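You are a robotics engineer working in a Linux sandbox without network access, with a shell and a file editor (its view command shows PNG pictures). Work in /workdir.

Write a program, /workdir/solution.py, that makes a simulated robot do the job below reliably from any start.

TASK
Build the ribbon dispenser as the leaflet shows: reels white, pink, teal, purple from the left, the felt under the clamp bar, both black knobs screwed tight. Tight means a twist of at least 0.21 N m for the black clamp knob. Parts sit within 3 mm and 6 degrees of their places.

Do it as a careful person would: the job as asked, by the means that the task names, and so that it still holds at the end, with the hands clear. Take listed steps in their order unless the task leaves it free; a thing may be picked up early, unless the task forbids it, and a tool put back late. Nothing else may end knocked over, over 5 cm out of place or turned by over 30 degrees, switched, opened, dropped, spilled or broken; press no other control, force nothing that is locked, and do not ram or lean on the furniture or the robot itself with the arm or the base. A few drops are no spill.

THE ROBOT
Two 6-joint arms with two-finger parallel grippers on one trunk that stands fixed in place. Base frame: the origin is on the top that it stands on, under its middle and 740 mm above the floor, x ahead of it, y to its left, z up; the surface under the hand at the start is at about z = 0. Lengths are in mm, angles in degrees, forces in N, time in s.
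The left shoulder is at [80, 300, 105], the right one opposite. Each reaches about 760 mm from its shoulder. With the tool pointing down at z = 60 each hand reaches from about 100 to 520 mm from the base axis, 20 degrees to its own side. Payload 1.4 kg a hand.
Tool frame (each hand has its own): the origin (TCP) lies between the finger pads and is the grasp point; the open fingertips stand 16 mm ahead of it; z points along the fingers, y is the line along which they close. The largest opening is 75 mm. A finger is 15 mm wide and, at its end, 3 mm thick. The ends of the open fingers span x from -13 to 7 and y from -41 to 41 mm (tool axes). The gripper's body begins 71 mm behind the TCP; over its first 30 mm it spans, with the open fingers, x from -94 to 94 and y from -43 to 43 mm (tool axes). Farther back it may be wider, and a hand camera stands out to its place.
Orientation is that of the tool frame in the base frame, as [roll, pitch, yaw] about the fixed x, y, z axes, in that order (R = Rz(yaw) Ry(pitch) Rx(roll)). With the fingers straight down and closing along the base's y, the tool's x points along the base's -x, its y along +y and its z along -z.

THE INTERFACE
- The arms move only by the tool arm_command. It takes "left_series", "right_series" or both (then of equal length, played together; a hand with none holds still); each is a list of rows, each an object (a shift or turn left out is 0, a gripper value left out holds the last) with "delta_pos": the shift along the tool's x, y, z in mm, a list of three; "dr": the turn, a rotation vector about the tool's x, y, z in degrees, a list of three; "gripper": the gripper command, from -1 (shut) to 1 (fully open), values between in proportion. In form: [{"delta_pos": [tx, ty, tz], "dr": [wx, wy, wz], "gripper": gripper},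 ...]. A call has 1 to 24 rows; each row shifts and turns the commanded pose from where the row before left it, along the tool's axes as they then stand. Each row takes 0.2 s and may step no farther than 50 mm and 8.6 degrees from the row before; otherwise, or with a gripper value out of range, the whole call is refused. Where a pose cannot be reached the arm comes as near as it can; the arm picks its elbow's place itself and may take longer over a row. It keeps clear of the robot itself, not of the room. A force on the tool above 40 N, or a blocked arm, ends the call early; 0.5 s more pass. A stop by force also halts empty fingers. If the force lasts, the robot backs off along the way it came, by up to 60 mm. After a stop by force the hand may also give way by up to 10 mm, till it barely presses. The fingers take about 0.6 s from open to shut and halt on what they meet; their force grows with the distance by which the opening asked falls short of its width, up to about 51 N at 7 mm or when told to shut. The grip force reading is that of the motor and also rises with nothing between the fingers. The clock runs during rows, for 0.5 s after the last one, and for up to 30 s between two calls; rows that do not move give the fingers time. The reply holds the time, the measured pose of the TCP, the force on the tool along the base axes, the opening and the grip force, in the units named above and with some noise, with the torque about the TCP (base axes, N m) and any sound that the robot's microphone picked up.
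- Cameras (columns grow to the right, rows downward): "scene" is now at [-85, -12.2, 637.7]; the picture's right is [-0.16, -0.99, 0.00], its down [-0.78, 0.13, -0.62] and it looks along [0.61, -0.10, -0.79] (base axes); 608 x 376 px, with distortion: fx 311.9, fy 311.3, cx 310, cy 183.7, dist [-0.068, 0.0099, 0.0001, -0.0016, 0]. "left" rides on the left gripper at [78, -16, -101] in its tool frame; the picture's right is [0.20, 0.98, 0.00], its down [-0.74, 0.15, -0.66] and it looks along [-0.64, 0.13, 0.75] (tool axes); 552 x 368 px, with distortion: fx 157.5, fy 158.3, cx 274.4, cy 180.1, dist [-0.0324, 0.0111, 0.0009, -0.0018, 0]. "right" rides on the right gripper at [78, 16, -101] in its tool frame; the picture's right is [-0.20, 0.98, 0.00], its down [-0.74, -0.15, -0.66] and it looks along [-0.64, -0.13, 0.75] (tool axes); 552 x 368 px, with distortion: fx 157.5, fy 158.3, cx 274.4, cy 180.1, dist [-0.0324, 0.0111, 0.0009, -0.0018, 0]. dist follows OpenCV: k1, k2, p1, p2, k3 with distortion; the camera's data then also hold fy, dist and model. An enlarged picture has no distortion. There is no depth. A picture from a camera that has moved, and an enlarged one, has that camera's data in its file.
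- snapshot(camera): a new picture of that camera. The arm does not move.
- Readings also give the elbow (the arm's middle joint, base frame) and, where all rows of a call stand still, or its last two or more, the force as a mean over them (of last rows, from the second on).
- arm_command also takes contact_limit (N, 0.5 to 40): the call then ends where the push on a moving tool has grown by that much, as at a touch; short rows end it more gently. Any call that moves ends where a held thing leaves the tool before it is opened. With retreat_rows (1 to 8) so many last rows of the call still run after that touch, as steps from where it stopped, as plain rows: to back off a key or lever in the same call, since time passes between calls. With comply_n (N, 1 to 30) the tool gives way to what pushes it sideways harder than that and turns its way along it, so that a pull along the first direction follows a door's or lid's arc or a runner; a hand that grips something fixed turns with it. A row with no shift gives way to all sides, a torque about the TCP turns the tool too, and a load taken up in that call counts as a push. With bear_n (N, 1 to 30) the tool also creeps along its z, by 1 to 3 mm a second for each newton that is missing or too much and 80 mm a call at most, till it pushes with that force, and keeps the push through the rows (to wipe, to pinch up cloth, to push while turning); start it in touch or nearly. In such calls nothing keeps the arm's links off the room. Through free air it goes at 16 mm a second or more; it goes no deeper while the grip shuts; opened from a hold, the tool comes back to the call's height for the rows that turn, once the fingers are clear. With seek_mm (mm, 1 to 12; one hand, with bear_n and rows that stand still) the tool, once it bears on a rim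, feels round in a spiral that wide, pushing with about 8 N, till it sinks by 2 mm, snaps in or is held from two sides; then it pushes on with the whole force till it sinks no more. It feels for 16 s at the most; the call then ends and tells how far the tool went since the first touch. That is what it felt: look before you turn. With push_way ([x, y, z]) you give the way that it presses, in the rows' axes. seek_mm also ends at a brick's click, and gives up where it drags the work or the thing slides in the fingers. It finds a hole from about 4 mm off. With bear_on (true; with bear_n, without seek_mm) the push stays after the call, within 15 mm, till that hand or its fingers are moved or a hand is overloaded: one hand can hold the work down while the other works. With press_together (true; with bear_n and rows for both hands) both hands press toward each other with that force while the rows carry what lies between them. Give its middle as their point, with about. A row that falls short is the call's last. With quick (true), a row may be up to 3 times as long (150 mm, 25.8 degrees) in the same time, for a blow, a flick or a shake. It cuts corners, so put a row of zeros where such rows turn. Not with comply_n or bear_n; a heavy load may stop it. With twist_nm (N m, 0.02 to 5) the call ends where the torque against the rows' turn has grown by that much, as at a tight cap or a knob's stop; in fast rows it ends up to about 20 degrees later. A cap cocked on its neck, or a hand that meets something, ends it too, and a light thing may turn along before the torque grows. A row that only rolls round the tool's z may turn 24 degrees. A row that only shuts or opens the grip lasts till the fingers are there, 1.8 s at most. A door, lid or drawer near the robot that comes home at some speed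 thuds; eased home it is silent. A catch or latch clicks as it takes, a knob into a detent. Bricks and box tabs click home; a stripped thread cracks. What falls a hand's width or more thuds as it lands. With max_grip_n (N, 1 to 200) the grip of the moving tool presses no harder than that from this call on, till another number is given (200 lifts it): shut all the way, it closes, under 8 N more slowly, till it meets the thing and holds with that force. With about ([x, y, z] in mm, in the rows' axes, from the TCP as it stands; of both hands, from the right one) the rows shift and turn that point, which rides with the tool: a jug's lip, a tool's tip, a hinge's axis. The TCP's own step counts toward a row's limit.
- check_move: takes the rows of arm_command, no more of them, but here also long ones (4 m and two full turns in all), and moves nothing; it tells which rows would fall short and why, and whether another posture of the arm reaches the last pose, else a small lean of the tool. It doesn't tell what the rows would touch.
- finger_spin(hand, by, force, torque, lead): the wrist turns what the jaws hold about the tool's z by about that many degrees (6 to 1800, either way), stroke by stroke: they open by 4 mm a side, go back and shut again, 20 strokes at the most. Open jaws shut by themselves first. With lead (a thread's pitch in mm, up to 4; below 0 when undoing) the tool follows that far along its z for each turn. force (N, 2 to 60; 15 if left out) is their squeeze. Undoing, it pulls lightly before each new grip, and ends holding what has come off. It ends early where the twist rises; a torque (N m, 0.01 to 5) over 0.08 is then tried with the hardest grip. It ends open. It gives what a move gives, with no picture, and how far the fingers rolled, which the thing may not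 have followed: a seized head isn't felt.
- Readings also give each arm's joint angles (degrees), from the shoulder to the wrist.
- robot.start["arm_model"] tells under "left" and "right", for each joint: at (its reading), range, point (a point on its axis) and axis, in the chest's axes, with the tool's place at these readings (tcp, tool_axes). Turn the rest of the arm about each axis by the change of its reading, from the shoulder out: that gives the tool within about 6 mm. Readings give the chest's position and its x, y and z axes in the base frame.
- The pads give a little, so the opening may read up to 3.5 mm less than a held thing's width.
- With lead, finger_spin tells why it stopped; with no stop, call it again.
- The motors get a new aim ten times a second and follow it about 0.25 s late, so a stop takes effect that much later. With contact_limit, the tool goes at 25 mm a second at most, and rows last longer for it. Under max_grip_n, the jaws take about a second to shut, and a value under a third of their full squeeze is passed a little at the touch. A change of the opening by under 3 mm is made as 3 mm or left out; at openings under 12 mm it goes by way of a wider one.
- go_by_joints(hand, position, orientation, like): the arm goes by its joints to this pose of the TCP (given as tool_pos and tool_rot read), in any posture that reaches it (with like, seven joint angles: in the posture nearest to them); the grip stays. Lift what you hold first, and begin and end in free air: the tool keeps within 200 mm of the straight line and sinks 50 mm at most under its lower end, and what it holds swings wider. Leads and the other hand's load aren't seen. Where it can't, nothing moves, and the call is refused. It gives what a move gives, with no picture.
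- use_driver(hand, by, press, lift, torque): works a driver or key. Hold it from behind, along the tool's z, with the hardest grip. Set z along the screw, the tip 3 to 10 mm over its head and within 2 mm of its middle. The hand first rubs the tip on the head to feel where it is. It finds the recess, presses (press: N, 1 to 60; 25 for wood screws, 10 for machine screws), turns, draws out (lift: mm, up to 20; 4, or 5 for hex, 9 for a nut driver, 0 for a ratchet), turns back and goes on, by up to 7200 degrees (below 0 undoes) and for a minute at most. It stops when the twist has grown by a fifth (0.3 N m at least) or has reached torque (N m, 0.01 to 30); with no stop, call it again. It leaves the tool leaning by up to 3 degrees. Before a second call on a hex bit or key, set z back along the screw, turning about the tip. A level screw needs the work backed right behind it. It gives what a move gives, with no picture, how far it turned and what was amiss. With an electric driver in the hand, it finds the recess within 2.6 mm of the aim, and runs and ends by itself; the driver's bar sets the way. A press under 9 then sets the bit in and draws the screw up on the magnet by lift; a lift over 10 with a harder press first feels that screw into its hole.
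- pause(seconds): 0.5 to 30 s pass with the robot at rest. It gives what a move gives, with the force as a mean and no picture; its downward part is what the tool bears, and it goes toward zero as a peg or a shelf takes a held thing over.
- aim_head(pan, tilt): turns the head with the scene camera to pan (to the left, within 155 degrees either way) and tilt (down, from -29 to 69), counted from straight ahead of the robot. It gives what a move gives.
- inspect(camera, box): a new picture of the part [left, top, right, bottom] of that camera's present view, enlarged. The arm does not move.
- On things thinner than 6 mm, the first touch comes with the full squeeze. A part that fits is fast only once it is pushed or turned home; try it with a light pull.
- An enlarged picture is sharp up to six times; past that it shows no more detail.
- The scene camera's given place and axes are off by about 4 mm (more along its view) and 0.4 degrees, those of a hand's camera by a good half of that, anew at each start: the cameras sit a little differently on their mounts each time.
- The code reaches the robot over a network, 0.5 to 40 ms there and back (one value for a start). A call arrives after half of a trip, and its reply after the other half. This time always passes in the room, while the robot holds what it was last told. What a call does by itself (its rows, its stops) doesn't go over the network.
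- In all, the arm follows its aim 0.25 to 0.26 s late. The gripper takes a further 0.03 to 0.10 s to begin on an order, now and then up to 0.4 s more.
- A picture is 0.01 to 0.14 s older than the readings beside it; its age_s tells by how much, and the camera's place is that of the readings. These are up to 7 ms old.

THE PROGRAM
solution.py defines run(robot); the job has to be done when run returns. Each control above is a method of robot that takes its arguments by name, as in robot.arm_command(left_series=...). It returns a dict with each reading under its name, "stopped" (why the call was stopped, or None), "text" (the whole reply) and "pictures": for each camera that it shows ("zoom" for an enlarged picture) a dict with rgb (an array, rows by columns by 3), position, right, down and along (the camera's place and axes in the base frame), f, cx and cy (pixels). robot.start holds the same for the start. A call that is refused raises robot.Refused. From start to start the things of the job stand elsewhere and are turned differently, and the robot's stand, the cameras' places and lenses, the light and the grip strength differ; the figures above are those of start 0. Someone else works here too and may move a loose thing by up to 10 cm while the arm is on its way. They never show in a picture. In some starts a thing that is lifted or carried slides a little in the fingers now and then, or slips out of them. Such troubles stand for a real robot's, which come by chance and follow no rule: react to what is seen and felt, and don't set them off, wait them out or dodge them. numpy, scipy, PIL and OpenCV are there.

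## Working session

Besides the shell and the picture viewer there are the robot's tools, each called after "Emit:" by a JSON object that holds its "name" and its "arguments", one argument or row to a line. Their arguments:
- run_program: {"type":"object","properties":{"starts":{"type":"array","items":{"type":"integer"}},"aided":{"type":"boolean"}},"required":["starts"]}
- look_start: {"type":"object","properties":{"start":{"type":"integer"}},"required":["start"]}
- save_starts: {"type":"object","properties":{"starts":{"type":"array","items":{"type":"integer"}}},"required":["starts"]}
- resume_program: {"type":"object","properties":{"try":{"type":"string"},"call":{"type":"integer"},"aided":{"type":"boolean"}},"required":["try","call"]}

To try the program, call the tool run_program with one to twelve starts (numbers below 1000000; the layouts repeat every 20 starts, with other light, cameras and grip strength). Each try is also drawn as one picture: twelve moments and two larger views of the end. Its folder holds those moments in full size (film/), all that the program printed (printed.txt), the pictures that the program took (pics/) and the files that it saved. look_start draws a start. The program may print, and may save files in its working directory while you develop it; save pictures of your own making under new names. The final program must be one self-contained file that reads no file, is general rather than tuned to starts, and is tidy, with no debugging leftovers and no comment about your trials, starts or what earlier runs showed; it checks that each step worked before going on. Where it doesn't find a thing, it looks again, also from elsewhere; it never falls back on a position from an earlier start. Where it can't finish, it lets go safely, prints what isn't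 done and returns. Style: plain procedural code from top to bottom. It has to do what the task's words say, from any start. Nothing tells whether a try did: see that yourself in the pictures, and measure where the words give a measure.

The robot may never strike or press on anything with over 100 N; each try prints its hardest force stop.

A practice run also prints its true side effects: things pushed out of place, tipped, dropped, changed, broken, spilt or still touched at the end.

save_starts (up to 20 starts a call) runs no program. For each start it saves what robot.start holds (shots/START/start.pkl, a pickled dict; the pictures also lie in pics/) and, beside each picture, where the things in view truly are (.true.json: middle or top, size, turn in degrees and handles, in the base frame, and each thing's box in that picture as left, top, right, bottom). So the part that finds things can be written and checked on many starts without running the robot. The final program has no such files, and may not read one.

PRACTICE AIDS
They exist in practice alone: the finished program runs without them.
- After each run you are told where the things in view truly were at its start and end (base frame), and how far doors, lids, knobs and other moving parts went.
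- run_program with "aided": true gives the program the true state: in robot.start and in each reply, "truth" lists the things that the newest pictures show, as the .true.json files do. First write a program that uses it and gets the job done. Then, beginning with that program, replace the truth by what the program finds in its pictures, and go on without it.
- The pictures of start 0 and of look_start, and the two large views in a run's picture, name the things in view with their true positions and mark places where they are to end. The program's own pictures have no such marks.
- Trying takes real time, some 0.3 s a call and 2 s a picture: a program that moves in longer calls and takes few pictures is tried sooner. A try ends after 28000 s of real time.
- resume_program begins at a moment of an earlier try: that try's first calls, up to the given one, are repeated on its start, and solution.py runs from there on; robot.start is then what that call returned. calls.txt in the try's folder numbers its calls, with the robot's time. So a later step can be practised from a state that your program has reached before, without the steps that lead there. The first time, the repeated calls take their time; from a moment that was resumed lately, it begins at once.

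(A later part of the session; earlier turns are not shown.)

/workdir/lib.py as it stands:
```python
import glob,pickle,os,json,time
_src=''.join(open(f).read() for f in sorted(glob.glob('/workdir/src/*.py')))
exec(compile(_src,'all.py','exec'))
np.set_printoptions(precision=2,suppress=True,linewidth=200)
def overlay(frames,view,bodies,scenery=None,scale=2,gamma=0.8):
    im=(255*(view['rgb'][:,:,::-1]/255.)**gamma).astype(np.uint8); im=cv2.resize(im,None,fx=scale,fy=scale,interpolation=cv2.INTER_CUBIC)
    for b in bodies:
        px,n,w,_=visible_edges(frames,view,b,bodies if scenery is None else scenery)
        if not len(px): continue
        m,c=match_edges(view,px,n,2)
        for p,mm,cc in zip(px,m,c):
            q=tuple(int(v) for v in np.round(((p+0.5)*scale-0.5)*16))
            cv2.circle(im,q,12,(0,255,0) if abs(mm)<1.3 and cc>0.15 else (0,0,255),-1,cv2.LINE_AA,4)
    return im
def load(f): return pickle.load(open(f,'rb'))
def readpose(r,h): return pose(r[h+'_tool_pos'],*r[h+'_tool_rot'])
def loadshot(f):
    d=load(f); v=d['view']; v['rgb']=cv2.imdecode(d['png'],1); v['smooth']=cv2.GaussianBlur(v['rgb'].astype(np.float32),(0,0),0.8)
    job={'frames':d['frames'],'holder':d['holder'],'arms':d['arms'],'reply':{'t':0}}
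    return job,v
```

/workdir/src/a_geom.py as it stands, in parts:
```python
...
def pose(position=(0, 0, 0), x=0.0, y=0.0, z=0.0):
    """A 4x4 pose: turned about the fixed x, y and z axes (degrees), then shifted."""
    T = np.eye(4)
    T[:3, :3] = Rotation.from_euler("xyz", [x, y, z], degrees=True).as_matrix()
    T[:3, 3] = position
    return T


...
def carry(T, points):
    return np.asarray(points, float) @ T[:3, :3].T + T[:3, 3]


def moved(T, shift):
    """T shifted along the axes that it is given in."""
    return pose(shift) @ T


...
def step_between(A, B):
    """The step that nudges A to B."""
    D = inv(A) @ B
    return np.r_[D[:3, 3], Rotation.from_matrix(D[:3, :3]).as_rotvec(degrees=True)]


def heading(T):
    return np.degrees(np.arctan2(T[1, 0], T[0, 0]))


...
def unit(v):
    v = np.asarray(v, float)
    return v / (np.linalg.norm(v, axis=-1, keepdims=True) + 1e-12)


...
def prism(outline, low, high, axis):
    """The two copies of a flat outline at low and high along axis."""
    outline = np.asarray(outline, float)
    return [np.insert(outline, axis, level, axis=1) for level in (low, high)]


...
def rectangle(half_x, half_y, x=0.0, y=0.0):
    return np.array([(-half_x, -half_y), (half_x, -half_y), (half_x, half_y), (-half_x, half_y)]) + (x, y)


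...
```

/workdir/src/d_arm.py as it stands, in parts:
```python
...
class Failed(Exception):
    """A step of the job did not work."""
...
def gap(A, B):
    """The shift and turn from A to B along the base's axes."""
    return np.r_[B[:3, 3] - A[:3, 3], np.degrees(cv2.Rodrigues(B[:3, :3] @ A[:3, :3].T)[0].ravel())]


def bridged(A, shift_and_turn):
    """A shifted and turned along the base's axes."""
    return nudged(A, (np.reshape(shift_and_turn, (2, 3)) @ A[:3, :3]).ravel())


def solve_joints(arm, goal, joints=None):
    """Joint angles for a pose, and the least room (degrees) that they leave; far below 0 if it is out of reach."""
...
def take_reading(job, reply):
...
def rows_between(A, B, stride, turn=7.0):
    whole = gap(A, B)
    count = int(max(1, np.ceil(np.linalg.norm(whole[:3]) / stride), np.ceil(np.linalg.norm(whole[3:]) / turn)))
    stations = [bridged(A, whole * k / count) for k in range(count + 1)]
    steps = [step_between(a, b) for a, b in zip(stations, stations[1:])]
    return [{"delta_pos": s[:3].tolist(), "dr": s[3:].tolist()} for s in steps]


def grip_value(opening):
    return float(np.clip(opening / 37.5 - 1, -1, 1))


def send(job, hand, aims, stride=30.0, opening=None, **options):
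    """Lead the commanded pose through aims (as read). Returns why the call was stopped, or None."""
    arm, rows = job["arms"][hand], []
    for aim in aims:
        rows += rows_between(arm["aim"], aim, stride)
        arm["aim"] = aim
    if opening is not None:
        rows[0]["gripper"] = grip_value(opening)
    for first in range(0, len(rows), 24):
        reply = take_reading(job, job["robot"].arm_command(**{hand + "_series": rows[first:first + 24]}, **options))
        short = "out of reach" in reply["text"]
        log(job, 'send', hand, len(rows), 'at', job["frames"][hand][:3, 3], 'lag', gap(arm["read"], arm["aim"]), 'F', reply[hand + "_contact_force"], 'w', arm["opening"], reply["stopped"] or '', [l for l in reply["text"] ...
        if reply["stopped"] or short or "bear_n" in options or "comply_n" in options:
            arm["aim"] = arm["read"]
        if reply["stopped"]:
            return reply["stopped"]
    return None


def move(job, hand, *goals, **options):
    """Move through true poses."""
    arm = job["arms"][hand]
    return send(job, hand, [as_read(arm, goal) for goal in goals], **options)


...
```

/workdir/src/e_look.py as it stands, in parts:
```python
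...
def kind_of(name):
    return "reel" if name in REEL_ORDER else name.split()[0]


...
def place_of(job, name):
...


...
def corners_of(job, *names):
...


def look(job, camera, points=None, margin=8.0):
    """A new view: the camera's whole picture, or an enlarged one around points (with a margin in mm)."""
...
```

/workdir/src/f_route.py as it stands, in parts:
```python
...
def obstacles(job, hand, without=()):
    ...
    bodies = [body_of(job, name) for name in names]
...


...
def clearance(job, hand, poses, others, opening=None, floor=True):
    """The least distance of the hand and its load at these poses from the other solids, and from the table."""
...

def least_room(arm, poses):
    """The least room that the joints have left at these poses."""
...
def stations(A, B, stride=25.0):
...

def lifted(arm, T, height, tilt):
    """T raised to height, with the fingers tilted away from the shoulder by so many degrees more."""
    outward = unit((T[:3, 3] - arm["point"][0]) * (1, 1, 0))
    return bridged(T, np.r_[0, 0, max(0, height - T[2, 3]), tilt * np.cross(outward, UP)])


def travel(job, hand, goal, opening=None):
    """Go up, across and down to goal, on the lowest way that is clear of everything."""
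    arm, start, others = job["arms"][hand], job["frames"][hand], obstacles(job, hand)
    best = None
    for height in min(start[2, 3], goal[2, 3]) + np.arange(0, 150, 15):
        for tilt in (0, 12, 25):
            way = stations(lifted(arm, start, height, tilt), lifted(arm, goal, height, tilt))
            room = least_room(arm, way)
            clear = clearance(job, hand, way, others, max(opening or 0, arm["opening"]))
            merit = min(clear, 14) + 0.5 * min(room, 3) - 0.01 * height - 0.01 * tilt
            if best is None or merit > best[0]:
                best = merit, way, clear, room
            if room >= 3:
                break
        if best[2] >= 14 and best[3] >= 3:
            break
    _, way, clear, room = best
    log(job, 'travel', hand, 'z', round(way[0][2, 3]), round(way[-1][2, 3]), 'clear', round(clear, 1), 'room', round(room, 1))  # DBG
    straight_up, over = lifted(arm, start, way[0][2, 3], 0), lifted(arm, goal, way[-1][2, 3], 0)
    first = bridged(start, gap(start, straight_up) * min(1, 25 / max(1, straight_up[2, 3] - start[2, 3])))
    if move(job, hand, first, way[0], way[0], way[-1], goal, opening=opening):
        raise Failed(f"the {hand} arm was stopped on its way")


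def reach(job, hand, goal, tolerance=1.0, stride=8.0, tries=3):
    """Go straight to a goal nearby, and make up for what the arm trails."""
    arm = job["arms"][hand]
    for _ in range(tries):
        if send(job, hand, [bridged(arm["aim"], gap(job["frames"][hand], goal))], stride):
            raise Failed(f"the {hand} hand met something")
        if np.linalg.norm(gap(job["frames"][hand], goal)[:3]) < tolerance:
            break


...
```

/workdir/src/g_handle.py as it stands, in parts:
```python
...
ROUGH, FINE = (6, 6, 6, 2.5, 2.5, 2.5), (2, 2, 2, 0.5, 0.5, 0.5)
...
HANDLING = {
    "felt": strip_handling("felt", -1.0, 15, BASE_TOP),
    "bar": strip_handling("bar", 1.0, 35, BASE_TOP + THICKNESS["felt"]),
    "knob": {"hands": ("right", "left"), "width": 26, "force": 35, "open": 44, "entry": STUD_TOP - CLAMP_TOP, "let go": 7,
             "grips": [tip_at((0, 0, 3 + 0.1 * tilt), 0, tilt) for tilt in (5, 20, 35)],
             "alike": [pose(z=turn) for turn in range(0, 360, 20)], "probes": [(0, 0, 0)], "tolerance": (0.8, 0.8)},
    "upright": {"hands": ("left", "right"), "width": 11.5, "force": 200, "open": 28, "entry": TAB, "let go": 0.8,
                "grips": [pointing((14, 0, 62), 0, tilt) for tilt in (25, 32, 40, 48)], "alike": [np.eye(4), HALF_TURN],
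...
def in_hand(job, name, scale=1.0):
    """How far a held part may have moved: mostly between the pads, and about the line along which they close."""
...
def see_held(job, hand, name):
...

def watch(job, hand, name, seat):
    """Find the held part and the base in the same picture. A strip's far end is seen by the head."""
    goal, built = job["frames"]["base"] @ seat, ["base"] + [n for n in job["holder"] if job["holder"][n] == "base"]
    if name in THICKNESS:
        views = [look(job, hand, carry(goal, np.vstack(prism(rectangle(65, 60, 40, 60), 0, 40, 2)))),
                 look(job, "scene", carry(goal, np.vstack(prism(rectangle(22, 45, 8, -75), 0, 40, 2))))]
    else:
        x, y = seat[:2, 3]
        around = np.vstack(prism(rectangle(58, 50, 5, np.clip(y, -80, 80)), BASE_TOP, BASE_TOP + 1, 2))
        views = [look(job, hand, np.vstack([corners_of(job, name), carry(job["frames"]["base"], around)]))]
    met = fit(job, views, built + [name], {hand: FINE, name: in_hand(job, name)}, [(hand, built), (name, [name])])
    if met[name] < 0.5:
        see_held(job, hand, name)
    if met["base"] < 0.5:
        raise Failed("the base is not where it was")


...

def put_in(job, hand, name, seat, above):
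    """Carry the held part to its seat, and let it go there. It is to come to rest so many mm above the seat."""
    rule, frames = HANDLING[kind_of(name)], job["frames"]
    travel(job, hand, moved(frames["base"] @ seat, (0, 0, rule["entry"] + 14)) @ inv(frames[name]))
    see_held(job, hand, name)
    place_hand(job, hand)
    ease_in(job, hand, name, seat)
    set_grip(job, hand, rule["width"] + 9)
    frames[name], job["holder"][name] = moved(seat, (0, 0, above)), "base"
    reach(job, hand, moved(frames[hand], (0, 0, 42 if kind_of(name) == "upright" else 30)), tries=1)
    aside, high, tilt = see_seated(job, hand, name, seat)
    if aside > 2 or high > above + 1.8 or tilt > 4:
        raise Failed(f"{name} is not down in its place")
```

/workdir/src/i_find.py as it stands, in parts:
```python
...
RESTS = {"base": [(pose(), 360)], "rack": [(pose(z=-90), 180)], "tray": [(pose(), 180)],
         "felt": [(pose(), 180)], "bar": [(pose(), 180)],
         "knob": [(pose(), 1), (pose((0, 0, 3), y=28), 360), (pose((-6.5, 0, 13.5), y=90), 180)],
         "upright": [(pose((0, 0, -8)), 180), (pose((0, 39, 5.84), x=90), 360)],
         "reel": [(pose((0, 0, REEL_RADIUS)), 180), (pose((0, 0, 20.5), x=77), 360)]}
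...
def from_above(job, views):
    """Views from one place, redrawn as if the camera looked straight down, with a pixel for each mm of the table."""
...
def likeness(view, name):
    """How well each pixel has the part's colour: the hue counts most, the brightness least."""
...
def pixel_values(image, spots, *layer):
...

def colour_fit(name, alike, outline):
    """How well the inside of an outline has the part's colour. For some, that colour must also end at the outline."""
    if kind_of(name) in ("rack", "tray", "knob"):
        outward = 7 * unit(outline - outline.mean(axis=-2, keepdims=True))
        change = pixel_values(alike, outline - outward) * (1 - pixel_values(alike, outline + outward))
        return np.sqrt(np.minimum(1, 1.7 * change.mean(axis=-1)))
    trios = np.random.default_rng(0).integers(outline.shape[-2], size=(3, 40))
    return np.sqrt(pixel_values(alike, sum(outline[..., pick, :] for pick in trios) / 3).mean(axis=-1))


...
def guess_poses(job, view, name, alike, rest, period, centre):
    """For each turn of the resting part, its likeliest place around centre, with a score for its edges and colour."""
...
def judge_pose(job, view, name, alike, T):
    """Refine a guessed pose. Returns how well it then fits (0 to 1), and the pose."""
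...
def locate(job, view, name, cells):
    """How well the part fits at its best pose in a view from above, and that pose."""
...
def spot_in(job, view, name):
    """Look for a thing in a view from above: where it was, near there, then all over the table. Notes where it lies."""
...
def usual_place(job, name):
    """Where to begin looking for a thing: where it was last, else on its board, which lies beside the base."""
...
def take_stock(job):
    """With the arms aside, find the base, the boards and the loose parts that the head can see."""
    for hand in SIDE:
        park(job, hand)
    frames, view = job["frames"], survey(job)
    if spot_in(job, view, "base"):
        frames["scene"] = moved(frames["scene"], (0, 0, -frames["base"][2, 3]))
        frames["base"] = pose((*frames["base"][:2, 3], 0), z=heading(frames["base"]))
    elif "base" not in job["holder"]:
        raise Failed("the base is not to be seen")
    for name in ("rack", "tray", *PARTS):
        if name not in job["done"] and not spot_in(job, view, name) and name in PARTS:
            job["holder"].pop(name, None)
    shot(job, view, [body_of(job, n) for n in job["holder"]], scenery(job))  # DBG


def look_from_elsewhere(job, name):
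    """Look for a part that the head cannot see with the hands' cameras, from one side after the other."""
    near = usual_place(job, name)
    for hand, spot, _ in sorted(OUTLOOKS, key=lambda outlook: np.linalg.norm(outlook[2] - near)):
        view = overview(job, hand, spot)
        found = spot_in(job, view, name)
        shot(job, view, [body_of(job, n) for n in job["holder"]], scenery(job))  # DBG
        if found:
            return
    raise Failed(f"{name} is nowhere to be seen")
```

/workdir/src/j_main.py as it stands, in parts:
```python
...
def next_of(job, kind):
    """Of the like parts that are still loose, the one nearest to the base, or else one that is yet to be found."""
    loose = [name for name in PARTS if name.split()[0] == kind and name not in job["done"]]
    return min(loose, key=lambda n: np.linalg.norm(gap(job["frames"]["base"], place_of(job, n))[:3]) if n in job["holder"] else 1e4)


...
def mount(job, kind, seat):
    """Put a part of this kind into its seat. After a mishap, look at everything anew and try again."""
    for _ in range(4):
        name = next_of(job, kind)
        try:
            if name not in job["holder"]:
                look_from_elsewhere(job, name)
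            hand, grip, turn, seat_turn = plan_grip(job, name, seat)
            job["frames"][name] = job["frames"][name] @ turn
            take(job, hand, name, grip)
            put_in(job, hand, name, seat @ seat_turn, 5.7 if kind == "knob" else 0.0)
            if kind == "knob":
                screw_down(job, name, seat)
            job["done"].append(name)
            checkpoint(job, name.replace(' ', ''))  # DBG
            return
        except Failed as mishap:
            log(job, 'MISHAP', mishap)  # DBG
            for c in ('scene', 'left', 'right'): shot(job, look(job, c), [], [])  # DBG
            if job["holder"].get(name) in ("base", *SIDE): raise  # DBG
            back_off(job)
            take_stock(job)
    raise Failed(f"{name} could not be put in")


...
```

```bash
cd /workdir && python3 - <<'E'
p='src/d_arm.py'; s=open(p).read()
a=s.index('def send('); b=s.index('def move(')
s=s[:a]+'''def lifted(arm, T, height, tilt):
    """T raised to height, with the fingers tilted away from the shoulder by so many degrees more."""
    outward = unit((T[:3, 3] - arm["point"][0]) * (1, 1, 0))
    return bridged(T, np.r_[0, 0, max(0, height - T[2, 3]), tilt * np.cross(outward, UP)])


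def within_reach(arm, aim):
    """The aim, tilted as little as it takes to keep the joints off their ends."""
    for tilt in range(0, 31, 3):
        if solve_joints(arm, lifted(arm, aim, 0, tilt), arm["joints"])[1] > 0.5:
            return lifted(arm, aim, -np.inf, tilt)
    return aim


def send(job, hand, aims, stride=30.0, opening=None):
    """Lead the commanded pose through aims (as read). Returns why the arm stopped short, or None."""
    arm, rows = job["arms"][hand], []
    for aim in aims:
        aim = within_reach(arm, aim)
        rows += rows_between(arm["aim"], aim, stride)
        arm["aim"] = aim
    if opening is not None:
        rows[0]["gripper"] = grip_value(opening)
    for first in range(0, len(rows), 24):
        reply = take_reading(job, job["robot"].arm_command(**{hand + "_series": rows[first:first + 24]}))
        log(job, 'send', hand, len(rows), 'at', job["frames"][hand][:3, 3], 'lag', gap(arm["read"], arm["aim"]), 'F', reply[hand + "_contact_force"], 'w', arm["opening"], reply["stopped"] or '', [l for l in reply["text"].split("\\n") if not l.startswith(('left_','right_','chest','head','t:'))] or '')  # DBG
        if reply["stopped"] or "out of reach" in reply["text"]:
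            arm["aim"] = arm["read"]
            return reply["stopped"] or "out of reach"
    return None


'''+s[b:]
s=s.replace('''    for tilt in range(0, 31, 3):
        if solve_joints(arm, lifted(arm, aim, 0, tilt), arm["joints"])[1] > 0.5:
            return lifted(arm, aim, -np.inf, tilt)''','''    for tilt in range(0, 31, 3):
        tilted = lifted(arm, aim, aim[2, 3], tilt)
        if solve_joints(arm, tilted, arm["joints"])[1] > 0.5:
            return tilted''')
open(p,'w').write(s)

p='src/f_route.py'; s=open(p).read()
a=s.index('def lifted('); b=s.index('def reach(')
s=s[:a]+'''def plan_way(job, hand, goal, opening):
    """The lowest way across to above goal that is clear of everything, as a row of poses."""
    arm, start, others = job["arms"][hand], job["frames"][hand], obstacles(job, hand)
    best = None
    for height in min(start[2, 3], goal[2, 3]) + np.arange(0, 150, 15):
        for tilt in (0, 12, 25):
            way = stations(lifted(arm, start, height, tilt), lifted(arm, goal, height, tilt))
            room = least_room(arm, way)
            clear = clearance(job, hand, way, others, max(opening or 0, arm["opening"]))
            merit = min(clear, 16) + 0.5 * min(room, 3) - 0.01 * height - 0.01 * tilt
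            if best is None or merit > best[0]:
                best = merit, way, clear, room
            if room >= 3:
                break
        if best[2] >= 16 and best[3] >= 3:
            break
    log(job, 'travel', hand, 'z', round(best[1][0][2, 3]), round(best[1][-1][2, 3]), 'clear', round(best[2], 1), 'room', round(best[3], 1))  # DBG
    return best[1]


def travel(job, hand, goal, opening=None):
    """Go up, across and down to goal."""
    arm = job["arms"][hand]
    for _ in range(3):
        start, way = job["frames"][hand], plan_way(job, hand, goal, opening)
        first = lifted(arm, start, min(start[2, 3] + 25, way[0][2, 3]), 0)
        stop = move(job, hand, first, way[0], way[0], way[-1], goal, opening=opening)
        if stop is None:
            return
        if stop != "out of reach":
            break
    raise Failed(f"the {hand} arm was stopped on its way")


'''+s[b:]
open(p,'w').write(s)

p='src/g_handle.py'; s=open(p).read()
a=s.index('def watch('); b=s.index('def put_in(')
s=s[:a]+'''def built_up(job):
    return ["base"] + [name for name, holder in job["holder"].items() if holder == "base"]


def look_at_seat(job, hand, name, seat):
    """Views of a part near its seat, with the base around it. A strip's far end is seen by the head."""
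    base = job["frames"]["base"]
    if name in THICKNESS:
        return [look(job, hand, carry(base @ seat, np.vstack(prism(rectangle(65, 60, 40, 60), 0, 40, 2)))),
                look(job, "scene", carry(base @ seat, np.vstack(prism(rectangle(22, 45, 8, -75), 0, 40, 2))))]
    around = np.vstack(prism(rectangle(58, 50, 5, np.clip(seat[1, 3], -80, 80)), BASE_TOP, BASE_TOP + 1, 2))
    return [look(job, hand, np.vstack([corners_of(job, name), carry(base, around)]))]


def watch(job, hand, name, seat):
    """Find the held part and the base in the same pictures. Returns how far its probe points are from their places."""
    built, probes = built_up(job), HANDLING[kind_of(name)]["probes"]
    met = fit(job, look_at_seat(job, hand, name, seat), built + [name], {hand: FINE, name: in_hand(job, name)},
              [(hand, built), (name, [name])])
    if met[name] < 0.5:
        see_held(job, hand, name)
    if met["base"] < 0.5:
        raise Failed("the base is not where it was")
    return carry(inv(job["frames"]["base"] @ seat) @ place_of(job, name), probes) - probes


def ease_in(job, hand, name, seat):
    """Line the held part up above the entry and lower it. Where it catches, shake it to and fro under a light push."""
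    arm, frames, rule = job["arms"][hand], job["frames"], HANDLING[kind_of(name)]
    entry, push, wanted, stuck, height = rule["entry"], 0.0, None, 0, np.inf
    for _ in range(36):
        miss = watch(job, hand, name, seat)
        before, height, top = height, miss[:, 2].mean(), miss[:, 2].max()
        aside = np.max(np.abs(miss[:, :2]) / rule["tolerance"])
        log(job, 'MISS', step_between(frames["base"] @ seat, place_of(job, name)), round(height - entry, 1), round(aside, 1), round(push, 1), stuck)  # DBG
        inside = top < entry - 3 and aside < 5
        if inside and top < rule["let go"] + 0.3 * stuck:
            return
        if miss[:, 2].min() > entry + 1:
            push, stuck, wanted = 0.0, 0, entry + (6 if height > entry + 9 else -3 if aside < 1 else 3.5)
        else:
            push = max(0, push + height - wanted) if wanted is not None else 0.0
            stuck = stuck + 1 if push > 3 and before - height < 1.2 else 0
            wanted = max(height - min((6 if stuck else 9) - push, 8 if inside else 5), rule["let go"] - 4)
        step = gap(frames[hand], moved(frames["base"] @ seat, (0, 0, wanted)) @ inv(frames[name]))
        aim = bridged(arm["aim"], step * ((1, 1, 1, 0, 0, 0.5) if stuck else 1))
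        shakes = []
        if stuck > (0 if inside else 1):
            way = frames["base"][:3, :3] @ seat[:3, :3] @ unit(miss.mean(axis=0) * (1, 1, 0))
            way = np.cross(way, UP) if stuck % 3 == 0 else way
            shakes = [moved(aim, way * swing * (7 if inside else 3.5)) for swing in (-1, -1, 0.8, 0.8, -0.6, -0.6)]
        if send(job, hand, shakes + [aim], 4):
            raise Failed(f"{name} met something")
    raise Failed(f"{name} does not go in")


def see_seated(job, hand, name, seat):
    """How far the part is from its seat: mm sideways, mm too high, and degrees of tilt."""
    probes, sway = HANDLING[kind_of(name)]["probes"], 1.5
    met = fit(job, look_at_seat(job, hand, name, seat), built_up(job), {hand: FINE, name: (1, 1, 2.5, sway, sway, 0.7)},
              [(hand, ["base"]), (name, [name])])
    miss = step_between(seat, job["frames"][name])
    log(job, 'FINAL', name, miss, round(met[name], 2))  # DBG
    if met[name] < 0.5:
        raise Failed(f"{name} is not in its place")
    return np.linalg.norm(miss[:2]), np.max((carry(inv(seat) @ job["frames"][name], probes) - probes)[:, 2]), np.linalg.norm(miss[3:5])


'''+s[b:]
s=s.replace('"entry": TAB, "let go": 0.8','"entry": TAB, "let go": 1.3')
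s=s.replace("high > above + 1.8","high > above + 2.2")
open(p,'w').write(s)

p='src/i_find.py'; s=open(p).read()
s=s.replace('''    for name in ("rack", "tray", *PARTS):
        if name not in job["done"] and not spot_in(job, view, name) and name in PARTS:
            job["holder"].pop(name, None)''','''    job["lost"] = [name for name in ("rack", "tray", *PARTS) if name not in job["done"] and not spot_in(job, view, name)]''')
s=s.replace('''        if found:
            return''','''        if found:
            job["lost"].remove(name)
            return''')
open(p,'w').write(s)
p='src/j_main.py'; s=open(p).read()
s=s.replace('''if n in job["holder"] else 1e4)''','''if n not in job["lost"] else 1e4)''').replace('''            if name not in job["holder"]:''','''            if name in job["lost"]:''')
open(p,'w').write(s)
E
cat > tr.py <<'E'
from lib import *
import lib
lib.log=lambda job,*a: None
def views():
    for d in ('022_start0','022_start5'):
        job,A=loadshot(f'runs/{d}/o/003.pkl'); job['holder']={'base':None}; yield d,job,A
    for d in sorted(glob.glob('runs/021_*')):
        job,v=loadshot(d+'/o/003.pkl'); A=from_above(job,[v]); m,P=locate(job,A,'base',[(300,-50)]); F=job['frames']
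        F['scene']=moved(F['scene'],(0,0,-P[2,3])); F['base']=pose((*P[:2,3],0),z=heading(P)); job['holder']['base']=None; yield d,job,A
for d,job,A in views():
    out=[]
    for n in ('rack','tray'):
        al=likeness(A,n); G=sorted(guess_poses(job,A,n,al,*RESTS[n][0],usual_place(job,n)),key=lambda g:-g[0])
        R=sorted([judge_pose(job,A,n,al,T) for _,T in G[:5]],key=lambda r:-r[0])
        out.append(f"{n} {G[0][0]:.2f} "+' '.join(f"{m:.2f}@{T[0,3]:.0f},{T[1,3]:.0f}" for m,T in R[:1]+[r for r in R if np.linalg.norm(r[1][:2,3]-R[0][1][:2,3])>8][:1]))
    print(d[-7:],' | '.join(out))
E
python3 - <<'E'
p='/workdir/src/i_find.py'; s=open(p).read()
a=s.index('def colour_fit'); b=s.index('    trios =')
s=s[:a]+'''def colour_fit(name, alike, outline):
    """How well the inside of an outline has the part's colour. For some, that colour must also end at the outline."""
    if kind_of(name) in ("rack", "tray", "knob"):
        outward = (7 if name not in BOARDS else 12) * unit(outline - outline.mean(axis=-2, keepdims=True))
        change = pixel_values(alike, outline - outward) * (1 - pixel_values(alike, outline + outward))
        return 1.6 * change.mean(axis=-1) if name in BOARDS else np.sqrt(np.minimum(1, 1.7 * change.mean(axis=-1)))
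'''+s[b:]
open(p,'w').write(s)
E
python3 tr.py
```

```text
_start0 rack 0.57 0.71@370,246 0.62@328,247 | tray 0.69 0.72@334,-338
_start5 rack 0.53 0.66@345,239 0.38@363,217 | tray 0.64 0.77@327,-347
start10 rack 0.75 0.88@346,124 0.41@359,143 | tray 0.39 0.76@333,-445 0.37@309,-421
start12 rack 0.39 0.51@328,289 0.40@367,288 | tray 0.70 0.89@319,-292
start13 rack 0.72 0.82@337,224 0.43@376,225 | tray 0.59 0.71@331,-353 0.32@307,-327
start15 rack 0.59 0.76@329,218 0.46@349,195 | tray 0.71 0.77@323,-347
start16 rack 0.59 0.68@338,224 0.36@351,243 | tray 0.68 0.76@329,-356
start18 rack 0.47 0.62@336,240 0.29@374,235 | tray 0.61 0.73@334,-346
_start2 rack 0.59 0.76@283,229 0.41@328,227 | tray 0.62 0.81@278,-342 0.45@253,-316
_start3 rack 0.88 0.96@275,133 0.34@301,115 | tray 0.31 0.68@278,-450 0.56@253,-425
_start5 rack 0.53 0.66@344,239 0.40@356,216 | tray 0.62 0.78@327,-347
_start6 rack 0.54 0.66@330,242 0.38@379,241 | tray 0.69 0.80@332,-330 0.24@307,-288
_start8 rack 0.60 0.67@329,234 0.56@374,233 | tray 0.57 0.68@327,-344
_start9 rack 0.74 0.95@350,179 0.43@363,199 | tray 0.52 0.67@335,-393 0.00@335,-326
```

```bash
cd /workdir && ls && wc -l src/*.py && cat lib.py exp.py solution.py show.sh tr.py
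```

```text
__pycache__
an1.py
cal2.py
cal3.py
cal4.py
cal5.py
cal6.py
cal_base.pkl
cal_base.py
cal_mount.pkl
cal_rack.pkl
calib.py
dev.py
exp.py
fin.py
fin2.py
lib.py
mont.py
pics
runs
shots
show.sh
solution.py
src
start0
t1.py
t2.py
t3.py
tc.py
tf.py
tr.py
    9 src/0_head.py
   19 src/1_dbg.py
  145 src/a_geom.py
  102 src/b_parts.py
  181 src/c_fit.py
  154 src/d_arm.py
  101 src/e_look.py
  108 src/f_route.py
  206 src/g_handle.py
   76 src/h_screw.py
  205 src/i_find.py
   70 src/j_main.py
 1376 total
import glob,pickle,os,json,time
_src=''.join(open(f).read() for f in sorted(glob.glob('/workdir/src/*.py')))
exec(compile(_src,'all.py','exec'))
np.set_printoptions(precision=2,suppress=True,linewidth=200)
def overlay(frames,view,bodies,scenery=None,scale=2,gamma=0.8):
    im=(255*(view['rgb'][:,:,::-1]/255.)**gamma).astype(np.uint8); im=cv2.resize(im,None,fx=scale,fy=scale,interpolation=cv2.INTER_CUBIC)
    for b in bodies:
        px,n,w,_=visible_edges(frames,view,b,bodies if scenery is None else scenery)
        if not len(px): continue
        m,c=match_edges(view,px,n,2)
        for p,mm,cc in zip(px,m,c):
            q=tuple(int(v) for v in np.round(((p+0.5)*scale-0.5)*16))
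            cv2.circle(im,q,12,(0,255,0) if abs(mm)<1.3 and cc>0.15 else (0,0,255),-1,cv2.LINE_AA,4)
    return im
def load(f): return pickle.load(open(f,'rb'))
def readpose(r,h): return pose(r[h+'_tool_pos'],*r[h+'_tool_rot'])
def loadshot(f):
    d=load(f); v=d['view']; v['rgb']=cv2.imdecode(d['png'],1); v['smooth']=cv2.GaussianBlur(v['rgb'].astype(np.float32),(0,0),0.8)
    job={'frames':d['frames'],'holder':d['holder'],'arms':d['arms'],'reply':{'t':0}}
    return job,v
import sys; sys.path.insert(0,'/workdir')
from lib import *
def aided(job):
    T=job['robot'].snapshot(camera='scene')['truth']; F=job['frames']; H=job['holder']
    def put(n,c,z,yaw): F[n]=pose((c[0],c[1],z),z=yaw); H[n]=None
    k=u=0
    for t in T:
        n,c=t['name'],t['centre']
        if 'upright' in n and 'board' not in n: put(f'upright {u}',c,8,t['yaw']+90); u+=1
        if 'felt' in n: put('felt',c,16,t['yaw']+90)
        if 'bar' in n: put('bar',c,16,t['yaw']+90)
        if 'knob' in n: put(f'knob {k}',c,t['foot_top_z'][0],0); k+=1
        if n.endswith('reel'): put(n.split()[0],c,34,t['yaw'])
        if n=='board of uprights': put('rack',c,0,t['yaw']+90)
        if n=='board of reels': put('tray',c,0,t['yaw']+90)
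        if n=='dispenser base': put('base',c,0,t['yaw']+90)
    log(job,'AIDED',{n:F[n][:3,3].round().tolist() for n in H})
def truth(job,word,cam='scene'):
    r=job['robot'].snapshot(camera=cam)
    return [(t['name'][:12],np.round(t['centre'],1).tolist(),t.get('yaw'),t.get('foot_top_z')) for t in r['truth'] if word in t['name']]
def extra(r): return ' | '.join(l for l in r['text'].split('\n') if not l.startswith(('left_','right_','chest','head','t:','truth')))[:500]
import sys; sys.path.insert(0,'/workdir')
from exp import *
#!/bin/bash
# usage: show.sh pattern [dir]
d=${2:-$(ls -d /workdir/runs/* | tail -1)}; echo $d; grep -E "$1" $d/log.txt | cut -c1-${W:-150}
from lib import *
import lib
lib.log=lambda job,*a: None
def views():
    for d in ('022_start0','022_start5'):
        job,A=loadshot(f'runs/{d}/o/003.pkl'); job['holder']={'base':None}; yield d,job,A
    for d in sorted(glob.glob('runs/021_*')):
        job,v=loadshot(d+'/o/003.pkl'); A=from_above(job,[v]); m,P=locate(job,A,'base',[(300,-50)]); F=job['frames']
        F['scene']=moved(F['scene'],(0,0,-P[2,3])); F['base']=pose((*P[:2,3],0),z=heading(P)); job['holder']['base']=None; yield d,job,A
for d,job,A in views():
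    out=[]
    for n in ('rack','tray'):
        al=likeness(A,n); G=sorted(guess_poses(job,A,n,al,*RESTS[n][0],usual_place(job,n)),key=lambda g:-g[0])
        R=sorted([judge_pose(job,A,n,al,T) for _,T in G[:5]],key=lambda r:-r[0])
        out.append(f"{n} {G[0][0]:.2f} "+' '.join(f"{m:.2f}@{T[0,3]:.0f},{T[1,3]:.0f}" for m,T in R[:1]+[r for r in R if np.linalg.norm(r[1][:2,3]-R[0][1][:2,3])>8][:1]))
    print(d[-7:],' | '.join(out))
```

```bash
cd /workdir && cat src/0_head.py src/1_dbg.py src/a_geom.py src/b_parts.py
```

```text
"""Builds the ribbon dispenser."""
import cv2
import numpy as np
from scipy.spatial import ConvexHull
from scipy.spatial.transform import Rotation

SPACING = 1.5


import os, pickle, time  # DBG
np.set_printoptions(precision=2, suppress=True, linewidth=250)  # DBG
def log(job, *a):  # DBG
    with open('log.txt', 'a') as f: print(f"{job['reply']['t']:6.1f}", *a, file=f)  # DBG
def shot(job, view, bodies, others):  # DBG
    n = job['nshot'] = job.get('nshot', 0) + 1  # DBG
    im = (255 * (view['rgb'][:, :, ::-1] / 255.) ** 0.75).astype(np.uint8)  # DBG
    for b in bodies:  # DBG
        px, nr, w, _ = visible_edges(job['frames'], view, b, others)  # DBG
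        if not len(px): continue  # DBG
        m, c = match_edges(view, px, nr, 2)  # DBG
        for p, mm, cc in zip(px, m, c): cv2.circle(im, tuple(int(v) for v in np.round(p * 16)), 10, (0, 255, 0) if abs(mm) < 1.3 and cc > 0.15 else (0, 0, 255), -1, cv2.LINE_AA, 4)  # DBG
    os.makedirs('o', exist_ok=True); cv2.imwrite(f'o/{n:03d}.jpg', im)  # DBG
    pickle.dump(dict(view={k: v for k, v in view.items() if k not in ('smooth', 'distances', 'rgb')}, png=cv2.imencode('.png', view['rgb'])[1], frames=job['frames'], holder=job['holder'], arms=job['arms']), open(f'o/{n:03d}.pkl', 'wb'))  # DBG
    log(job, '   shot', n)  # DBG
def checkpoint(job, name):  # DBG
    pickle.dump({k: v for k, v in job.items() if k not in ('robot', 'reply')}, open(f'cp_{name}.pkl', 'wb')); log(job, 'CHECKPOINT', name)  # DBG
def restore(robot, path):  # DBG
    job = pickle.load(open('/workdir/runs/' + path, 'rb')); job['robot'] = robot; job['nshot'] = 0; take_reading(job, robot.start); return job  # DBG
# ---------------------------------------------------------------- poses

def pose(position=(0, 0, 0), x=0.0, y=0.0, z=0.0):
    """A 4x4 pose: turned about the fixed x, y and z axes (degrees), then shifted."""
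    T = np.eye(4)
    T[:3, :3] = Rotation.from_euler("xyz", [x, y, z], degrees=True).as_matrix()
    T[:3, 3] = position
    return T


def inv(T):
    return np.linalg.inv(T)


def carry(T, points):
    return np.asarray(points, float) @ T[:3, :3].T + T[:3, 3]


def moved(T, shift):
    """T shifted along the axes that it is given in."""
    return pose(shift) @ T


def nudged(T, step):
    """T shifted and turned in its own axes by [mm, mm, mm, degrees, degrees, degrees]."""
    D = np.eye(4)
    D[:3, :3] = cv2.Rodrigues(np.radians(np.asarray(step[3:], float)))[0]
    D[:3, 3] = step[:3]
    return T @ D


def step_between(A, B):
    """The step that nudges A to B."""
    D = inv(A) @ B
    return np.r_[D[:3, 3], Rotation.from_matrix(D[:3, :3]).as_rotvec(degrees=True)]


def heading(T):
    return np.degrees(np.arctan2(T[1, 0], T[0, 0]))


def lean(T):
    return np.degrees(np.arccos(np.clip(T[2, 2], -1, 1)))


def unit(v):
    v = np.asarray(v, float)
    return v / (np.linalg.norm(v, axis=-1, keepdims=True) + 1e-12)


# ---------------------------------------------------------------- shapes
# A shape lists edge samples, round sides (whose outline depends on the viewer) and convex solids (which hide
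# what lies behind them). An edge sample is a row: point, tangent, the normals of its two faces, weight.

def edge(a, b, face1, face2, weight=1.0, margin=0.7):
    a, b = np.asarray(a, float), np.asarray(b, float)
    length = np.linalg.norm(b - a)
    count = max(2, int(length / SPACING))
    along = np.linspace(margin, length - margin, count)[:, None]
    rest = np.r_[unit(b - a), unit(face1), unit(face2), weight]
    return np.c_[a + along * unit(b - a), np.tile(rest, (count, 1))]


def ring(centre, radius, face, hole=False, weight=1.0):
    """A circular edge of a flat face with the normal `face`."""
    face = unit(face)
    u = unit(np.cross(face, np.roll(face, 1)))
    count = max(20, int(2 * np.pi * radius / SPACING))
    angle = np.arange(count)[:, None] * 2 * np.pi / count
    out = np.cos(angle) * u + np.sin(angle) * np.cross(face, u)
    faces = np.tile(face, (count, 1))
    return np.c_[centre + radius * out, np.cross(face, out), faces, faces if hole else out, np.full(count, weight)]


def solid(points):
    """The bounding planes and corners of the convex hull of points."""
    points = np.asarray(points, float)
    planes = ConvexHull(points).equations
    return planes[np.unique(planes.round(4), axis=0, return_index=True)[1]], points


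def prism(outline, low, high, axis):
    """The two copies of a flat outline at low and high along axis."""
    outline = np.asarray(outline, float)
    return [np.insert(outline, axis, level, axis=1) for level in (low, high)]


def prism_edges(outline, low, high, axis, weights=(1.0, 1.0), ribs=()):
    """The edges of a prism: both outlines and the ribs at the listed corners. The outline runs anticlockwise."""
    outline = np.asarray(outline, float)
    run = np.roll(outline, -1, axis=0) - outline
    sides = np.insert(np.c_[run[:, 1], -run[:, 0]], axis, 0, axis=1)
    ends = prism(outline, low, high, axis)
    rows = [edge(ends[0][i], ends[1][i], sides[i - 1], sides[i]) for i in ribs]
    for corners, sign, weight in zip(ends, (-1, 1), weights):
        for i in range(len(outline) if weight else 0):
            rows.append(edge(corners[i - 1], corners[i], sign * np.eye(3)[axis], sides[i - 1], weight))
    return rows


def rectangle(half_x, half_y, x=0.0, y=0.0):
    return np.array([(-half_x, -half_y), (half_x, -half_y), (half_x, half_y), (-half_x, half_y)]) + (x, y)


def circle(radius, x=0.0, y=0.0, count=20):
    angle = np.arange(count) * 2 * np.pi / count
    return np.c_[x + radius * np.cos(angle), y + radius * np.sin(angle)]


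def shape(edges=(), solids=(), rounds=()):
    return {"edges": np.vstack([np.zeros((0, 13)), *edges]), "rounds": list(rounds),
            "solids": [solid(np.vstack(points)) for points in solids]}


def outline_samples(form, eye):
    """The edge samples of a shape that face a viewer at eye (in the shape's axes)."""
    rows = [form["edges"]]
    for start, end, radius, weight in form["rounds"]:
        axis = unit(np.subtract(end, start))
        toward = eye - start - axis * np.dot(eye - start, axis)
        distance = np.linalg.norm(toward)
        if distance > 1.5 * radius:
            toward, cosine = toward / distance, radius / distance
            for sign in (-1, 1):
                out = cosine * toward + sign * np.sqrt(1 - cosine ** 2) * np.cross(axis, toward)
                rows.append(edge(start + radius * out, end + radius * out, toward, -toward, weight, 0.3))
    rows = np.vstack(rows)
    sight = unit(eye - rows[:, :3])
    facing = np.c_[np.sum(sight * rows[:, 6:9], axis=1), np.sum(sight * rows[:, 9:12], axis=1)]
    rows = rows.copy()
    crease = (facing.min(axis=1) > 0) & (np.sum(rows[:, 6:9] * rows[:, 9:12], axis=1) < 0.99)
    rows[crease, 12] *= 0.4
    return rows[facing.max(axis=1) > 0.03]


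def hidden_by(planes, eye, points, grown):
    """Which sight lines from eye to points pass through a convex solid, grown by so many mm."""
    start = planes[:, :3] @ eye + planes[:, 3] - grown
    slope = (points - eye) @ planes[:, :3].T
    crossing = -start / np.where(np.abs(slope) < 1e-9, 1e-9, slope)
    enter = np.where(slope < 0, crossing, 0).max(axis=1)
    leave = np.where(slope >= 0, crossing, 1).min(axis=1)
    return np.maximum(enter, 0) < np.minimum(leave, 1)


# ---------------------------------------------------------------- the parts (mm)
# Every part's x points away from the robot and its y to the left, as the part sits in the finished dispenser.

UP = np.array([0.0, 0.0, 1.0])
BASE_TOP, SLOT_X, SLOT_PITCH = 24.0, 29.8, 43.4
STUD_X, STUD_Y, STUD_TOP = -54.2, 104.0, 50.0
THICKNESS = {"felt": 5.0, "bar": 8.0}
CLAMP_TOP = BASE_TOP + THICKNESS["felt"] + THICKNESS["bar"]
TAB, UPRIGHT_TOP, AXLE_HEIGHT = 12.0, 78.0, 59.0
KNOB_HEIGHT, REEL_RADIUS = 13.0, 26.0
BOARD_TOP, BATTEN_TOP = 8.0, 16.0
BOARDS = ("base", "rack", "tray")
REEL_ORDER = ("white", "pink", "teal", "purple")
PARTS = ("felt", "bar", "knob 1", "knob 2", *(f"upright {k}" for k in range(1, 6)), *REEL_ORDER)


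def base_shape():
    outline = rectangle(77.15, 124.65)
    edges, rounds = prism_edges(outline, 0, BASE_TOP, 2, (0, 0.4)), []
    for k in range(-2, 3):
        rim = prism(rectangle(30.3, 6.3, SLOT_X, k * SLOT_PITCH), 0, BASE_TOP, 2)[1]
        edges += [edge(rim[i - 1], rim[i], UP, UP) for i in range(4)]
    for side in (-1, 1):
        tip = np.array([STUD_X, side * STUD_Y, STUD_TOP])
        edges.append(ring(tip, 2.0, UP, hole=True, weight=0.5))
        rounds.append((tip - 12 * UP, tip - 2 * UP, 3.0, 2.0))
    return shape(edges, [prism(outline, 0, BASE_TOP, 2)], rounds)


def strip_shape(thickness):
    outline = rectangle(11, 118)
    edges = prism_edges(outline, 0, thickness, 2, (0.7, 1), range(4))
    edges += [ring((0, side * STUD_Y, thickness), 3.7, UP, hole=True, weight=2) for side in (-1, 1)]
    return shape(edges, [prism(outline, 0, thickness, 2)])


def upright_shape():
    half = [(29.75, 0), (29.75, 12.45), (39.7, 12.45), (39.7, 44.7), (21.85, UPRIGHT_TOP), (9, UPRIGHT_TOP), (4.1, 70), (4.1, 55.5)]
    mirrored = [(-x, z) for x, z in half[::-1]]
    pieces = [half[:2] + mirrored[-2:], half[2:4] + [(33.9, 55.5), (-33.9, 55.5)] + mirrored[-4:-2], half[3:], mirrored[:5]]
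    return shape(prism_edges(half + mirrored, -5.84, 5.84, 1, ribs=range(16)), [prism(p, -5.84, 5.84, 1) for p in pieces])


def reel_shape():
    axis = np.array([0.0, 1.0, 0.0])
    edges, rounds = [], [(-10 * axis, 10 * axis, 23.4, 1.0)]
    solids = [prism(circle(23.4), -13.5, 13.5, 1)]
    for out in (axis, -axis):
        edges += [ring(15.1 * out, REEL_RADIUS, out), ring(13.5 * out, REEL_RADIUS, -out, weight=0.7)]
        rounds.append((15.5 * out, 20 * out, 3.4, 1.0))
        solids.append(prism(circle(REEL_RADIUS, count=32), 13.5 * out[1], 15.1 * out[1], 1))
    return shape(edges, solids, rounds)


def knob_shape():
    top = KNOB_HEIGHT * UP
    edges = [ring(top, 13.6, UP), ring(0 * UP, 13.6, -UP, weight=0.6), ring(top, 3.27, UP, hole=True, weight=2)]
    return shape(edges, [prism(circle(13.6), 0, KNOB_HEIGHT, 2)], [(0 * UP, top, 13.6, 1.0)])


def rack_shape():
    """The board on which the strips lie, on battens, and the uprights stand, in a slotted block."""
    board, block = rectangle(115, 134.7), rectangle(45, 110, 55)
    return shape(prism_edges(board, 0, BOARD_TOP, 2, (0, 0.5)), [prism(board, 0, BOARD_TOP, 2), prism(block, 0, 16, 2)])


def tray_shape():
    board = rectangle(100, 125)
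    return shape(prism_edges(board, 0, BOARD_TOP, 2, (0, 0.5)), [prism(board, 0, BOARD_TOP, 2)])


def finger_shape(side):
    """A finger, with y counted from its pad."""
    flip, near = np.array([1, side, 1.0]), (1, 0, 0)
    lines = [((5.7, 3.45, 13), (5.75, 7.7, -11)), ((5.95, 9.2, -15.5), (5.8, 24, -50.5)), ((-10.5, 0.25, 10.9), (-32, 1.05, -13.4))]
    edges = [edge(flip * start, flip * end, near, near) for start, end in lines]
    levels = [(16, -7, 0.2, 3), (-13, -37, 1.2, 7.5), (-53, -85, 2.5, 25), (-72, -92, 3, 25)]
    slices = [flip * [(x, y, z) for x in (far, 5.7) for y in (inner, outer)] for z, far, inner, outer in levels]
    return shape(edges, [slices[:2], slices[1:]])


def camera_shape(side):
    """The hand's camera on its stalk."""
    stalk = [prism(rectangle(7, 7, 90, -18 * side), -130, -120, 2)[0], prism(rectangle(7, 7, -12), -165, -145, 2)[0]]
    return shape(solids=[prism(rectangle(17, 15, 87, -18 * side), -128, -98, 2), stalk])


SHAPES = {"base": base_shape(), "felt": strip_shape(THICKNESS["felt"]), "bar": strip_shape(THICKNESS["bar"]),
          "upright": upright_shape(), "reel": reel_shape(), "knob": knob_shape(), "rack": rack_shape(),
          "tray": tray_shape()}
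STUDS_AND_BACKDROP = shape(solids=[*(prism(circle(3, STUD_X, y, 4), 0, STUD_TOP, 2) for y in (-STUD_Y, STUD_Y)),
                                   prism([(155, 0), (500, 0), (500, 270), (350, 270)], -220, 220, 1),
                                   prism(rectangle(150, 600, 330), 0, 75, 2)])
SIDE = {"left": 1, "right": -1}
FINGERS = {side: finger_shape(side) for side in (-1, 1)}
PALM = shape(solids=[prism(rectangle(51, 45, -44), -101, -66, 2), prism(circle(36, -44, count=12), -250, -100, 2)])
FEET = shape(solids=[prism(circle(60, count=8), 0, 60, 2),
                     *(prism(rectangle(37, 101, 60, y), 0, 5, 2) for y in (-300, 300)),
                     *(prism(circle(38, 60, y, 12), 0, 30, 2) + prism(circle(62, 60, y, 12), 75, 140, 2) for y in (-300, 300))])
CAMERAS = {hand: camera_shape(side) for hand, side in SIDE.items()}
```

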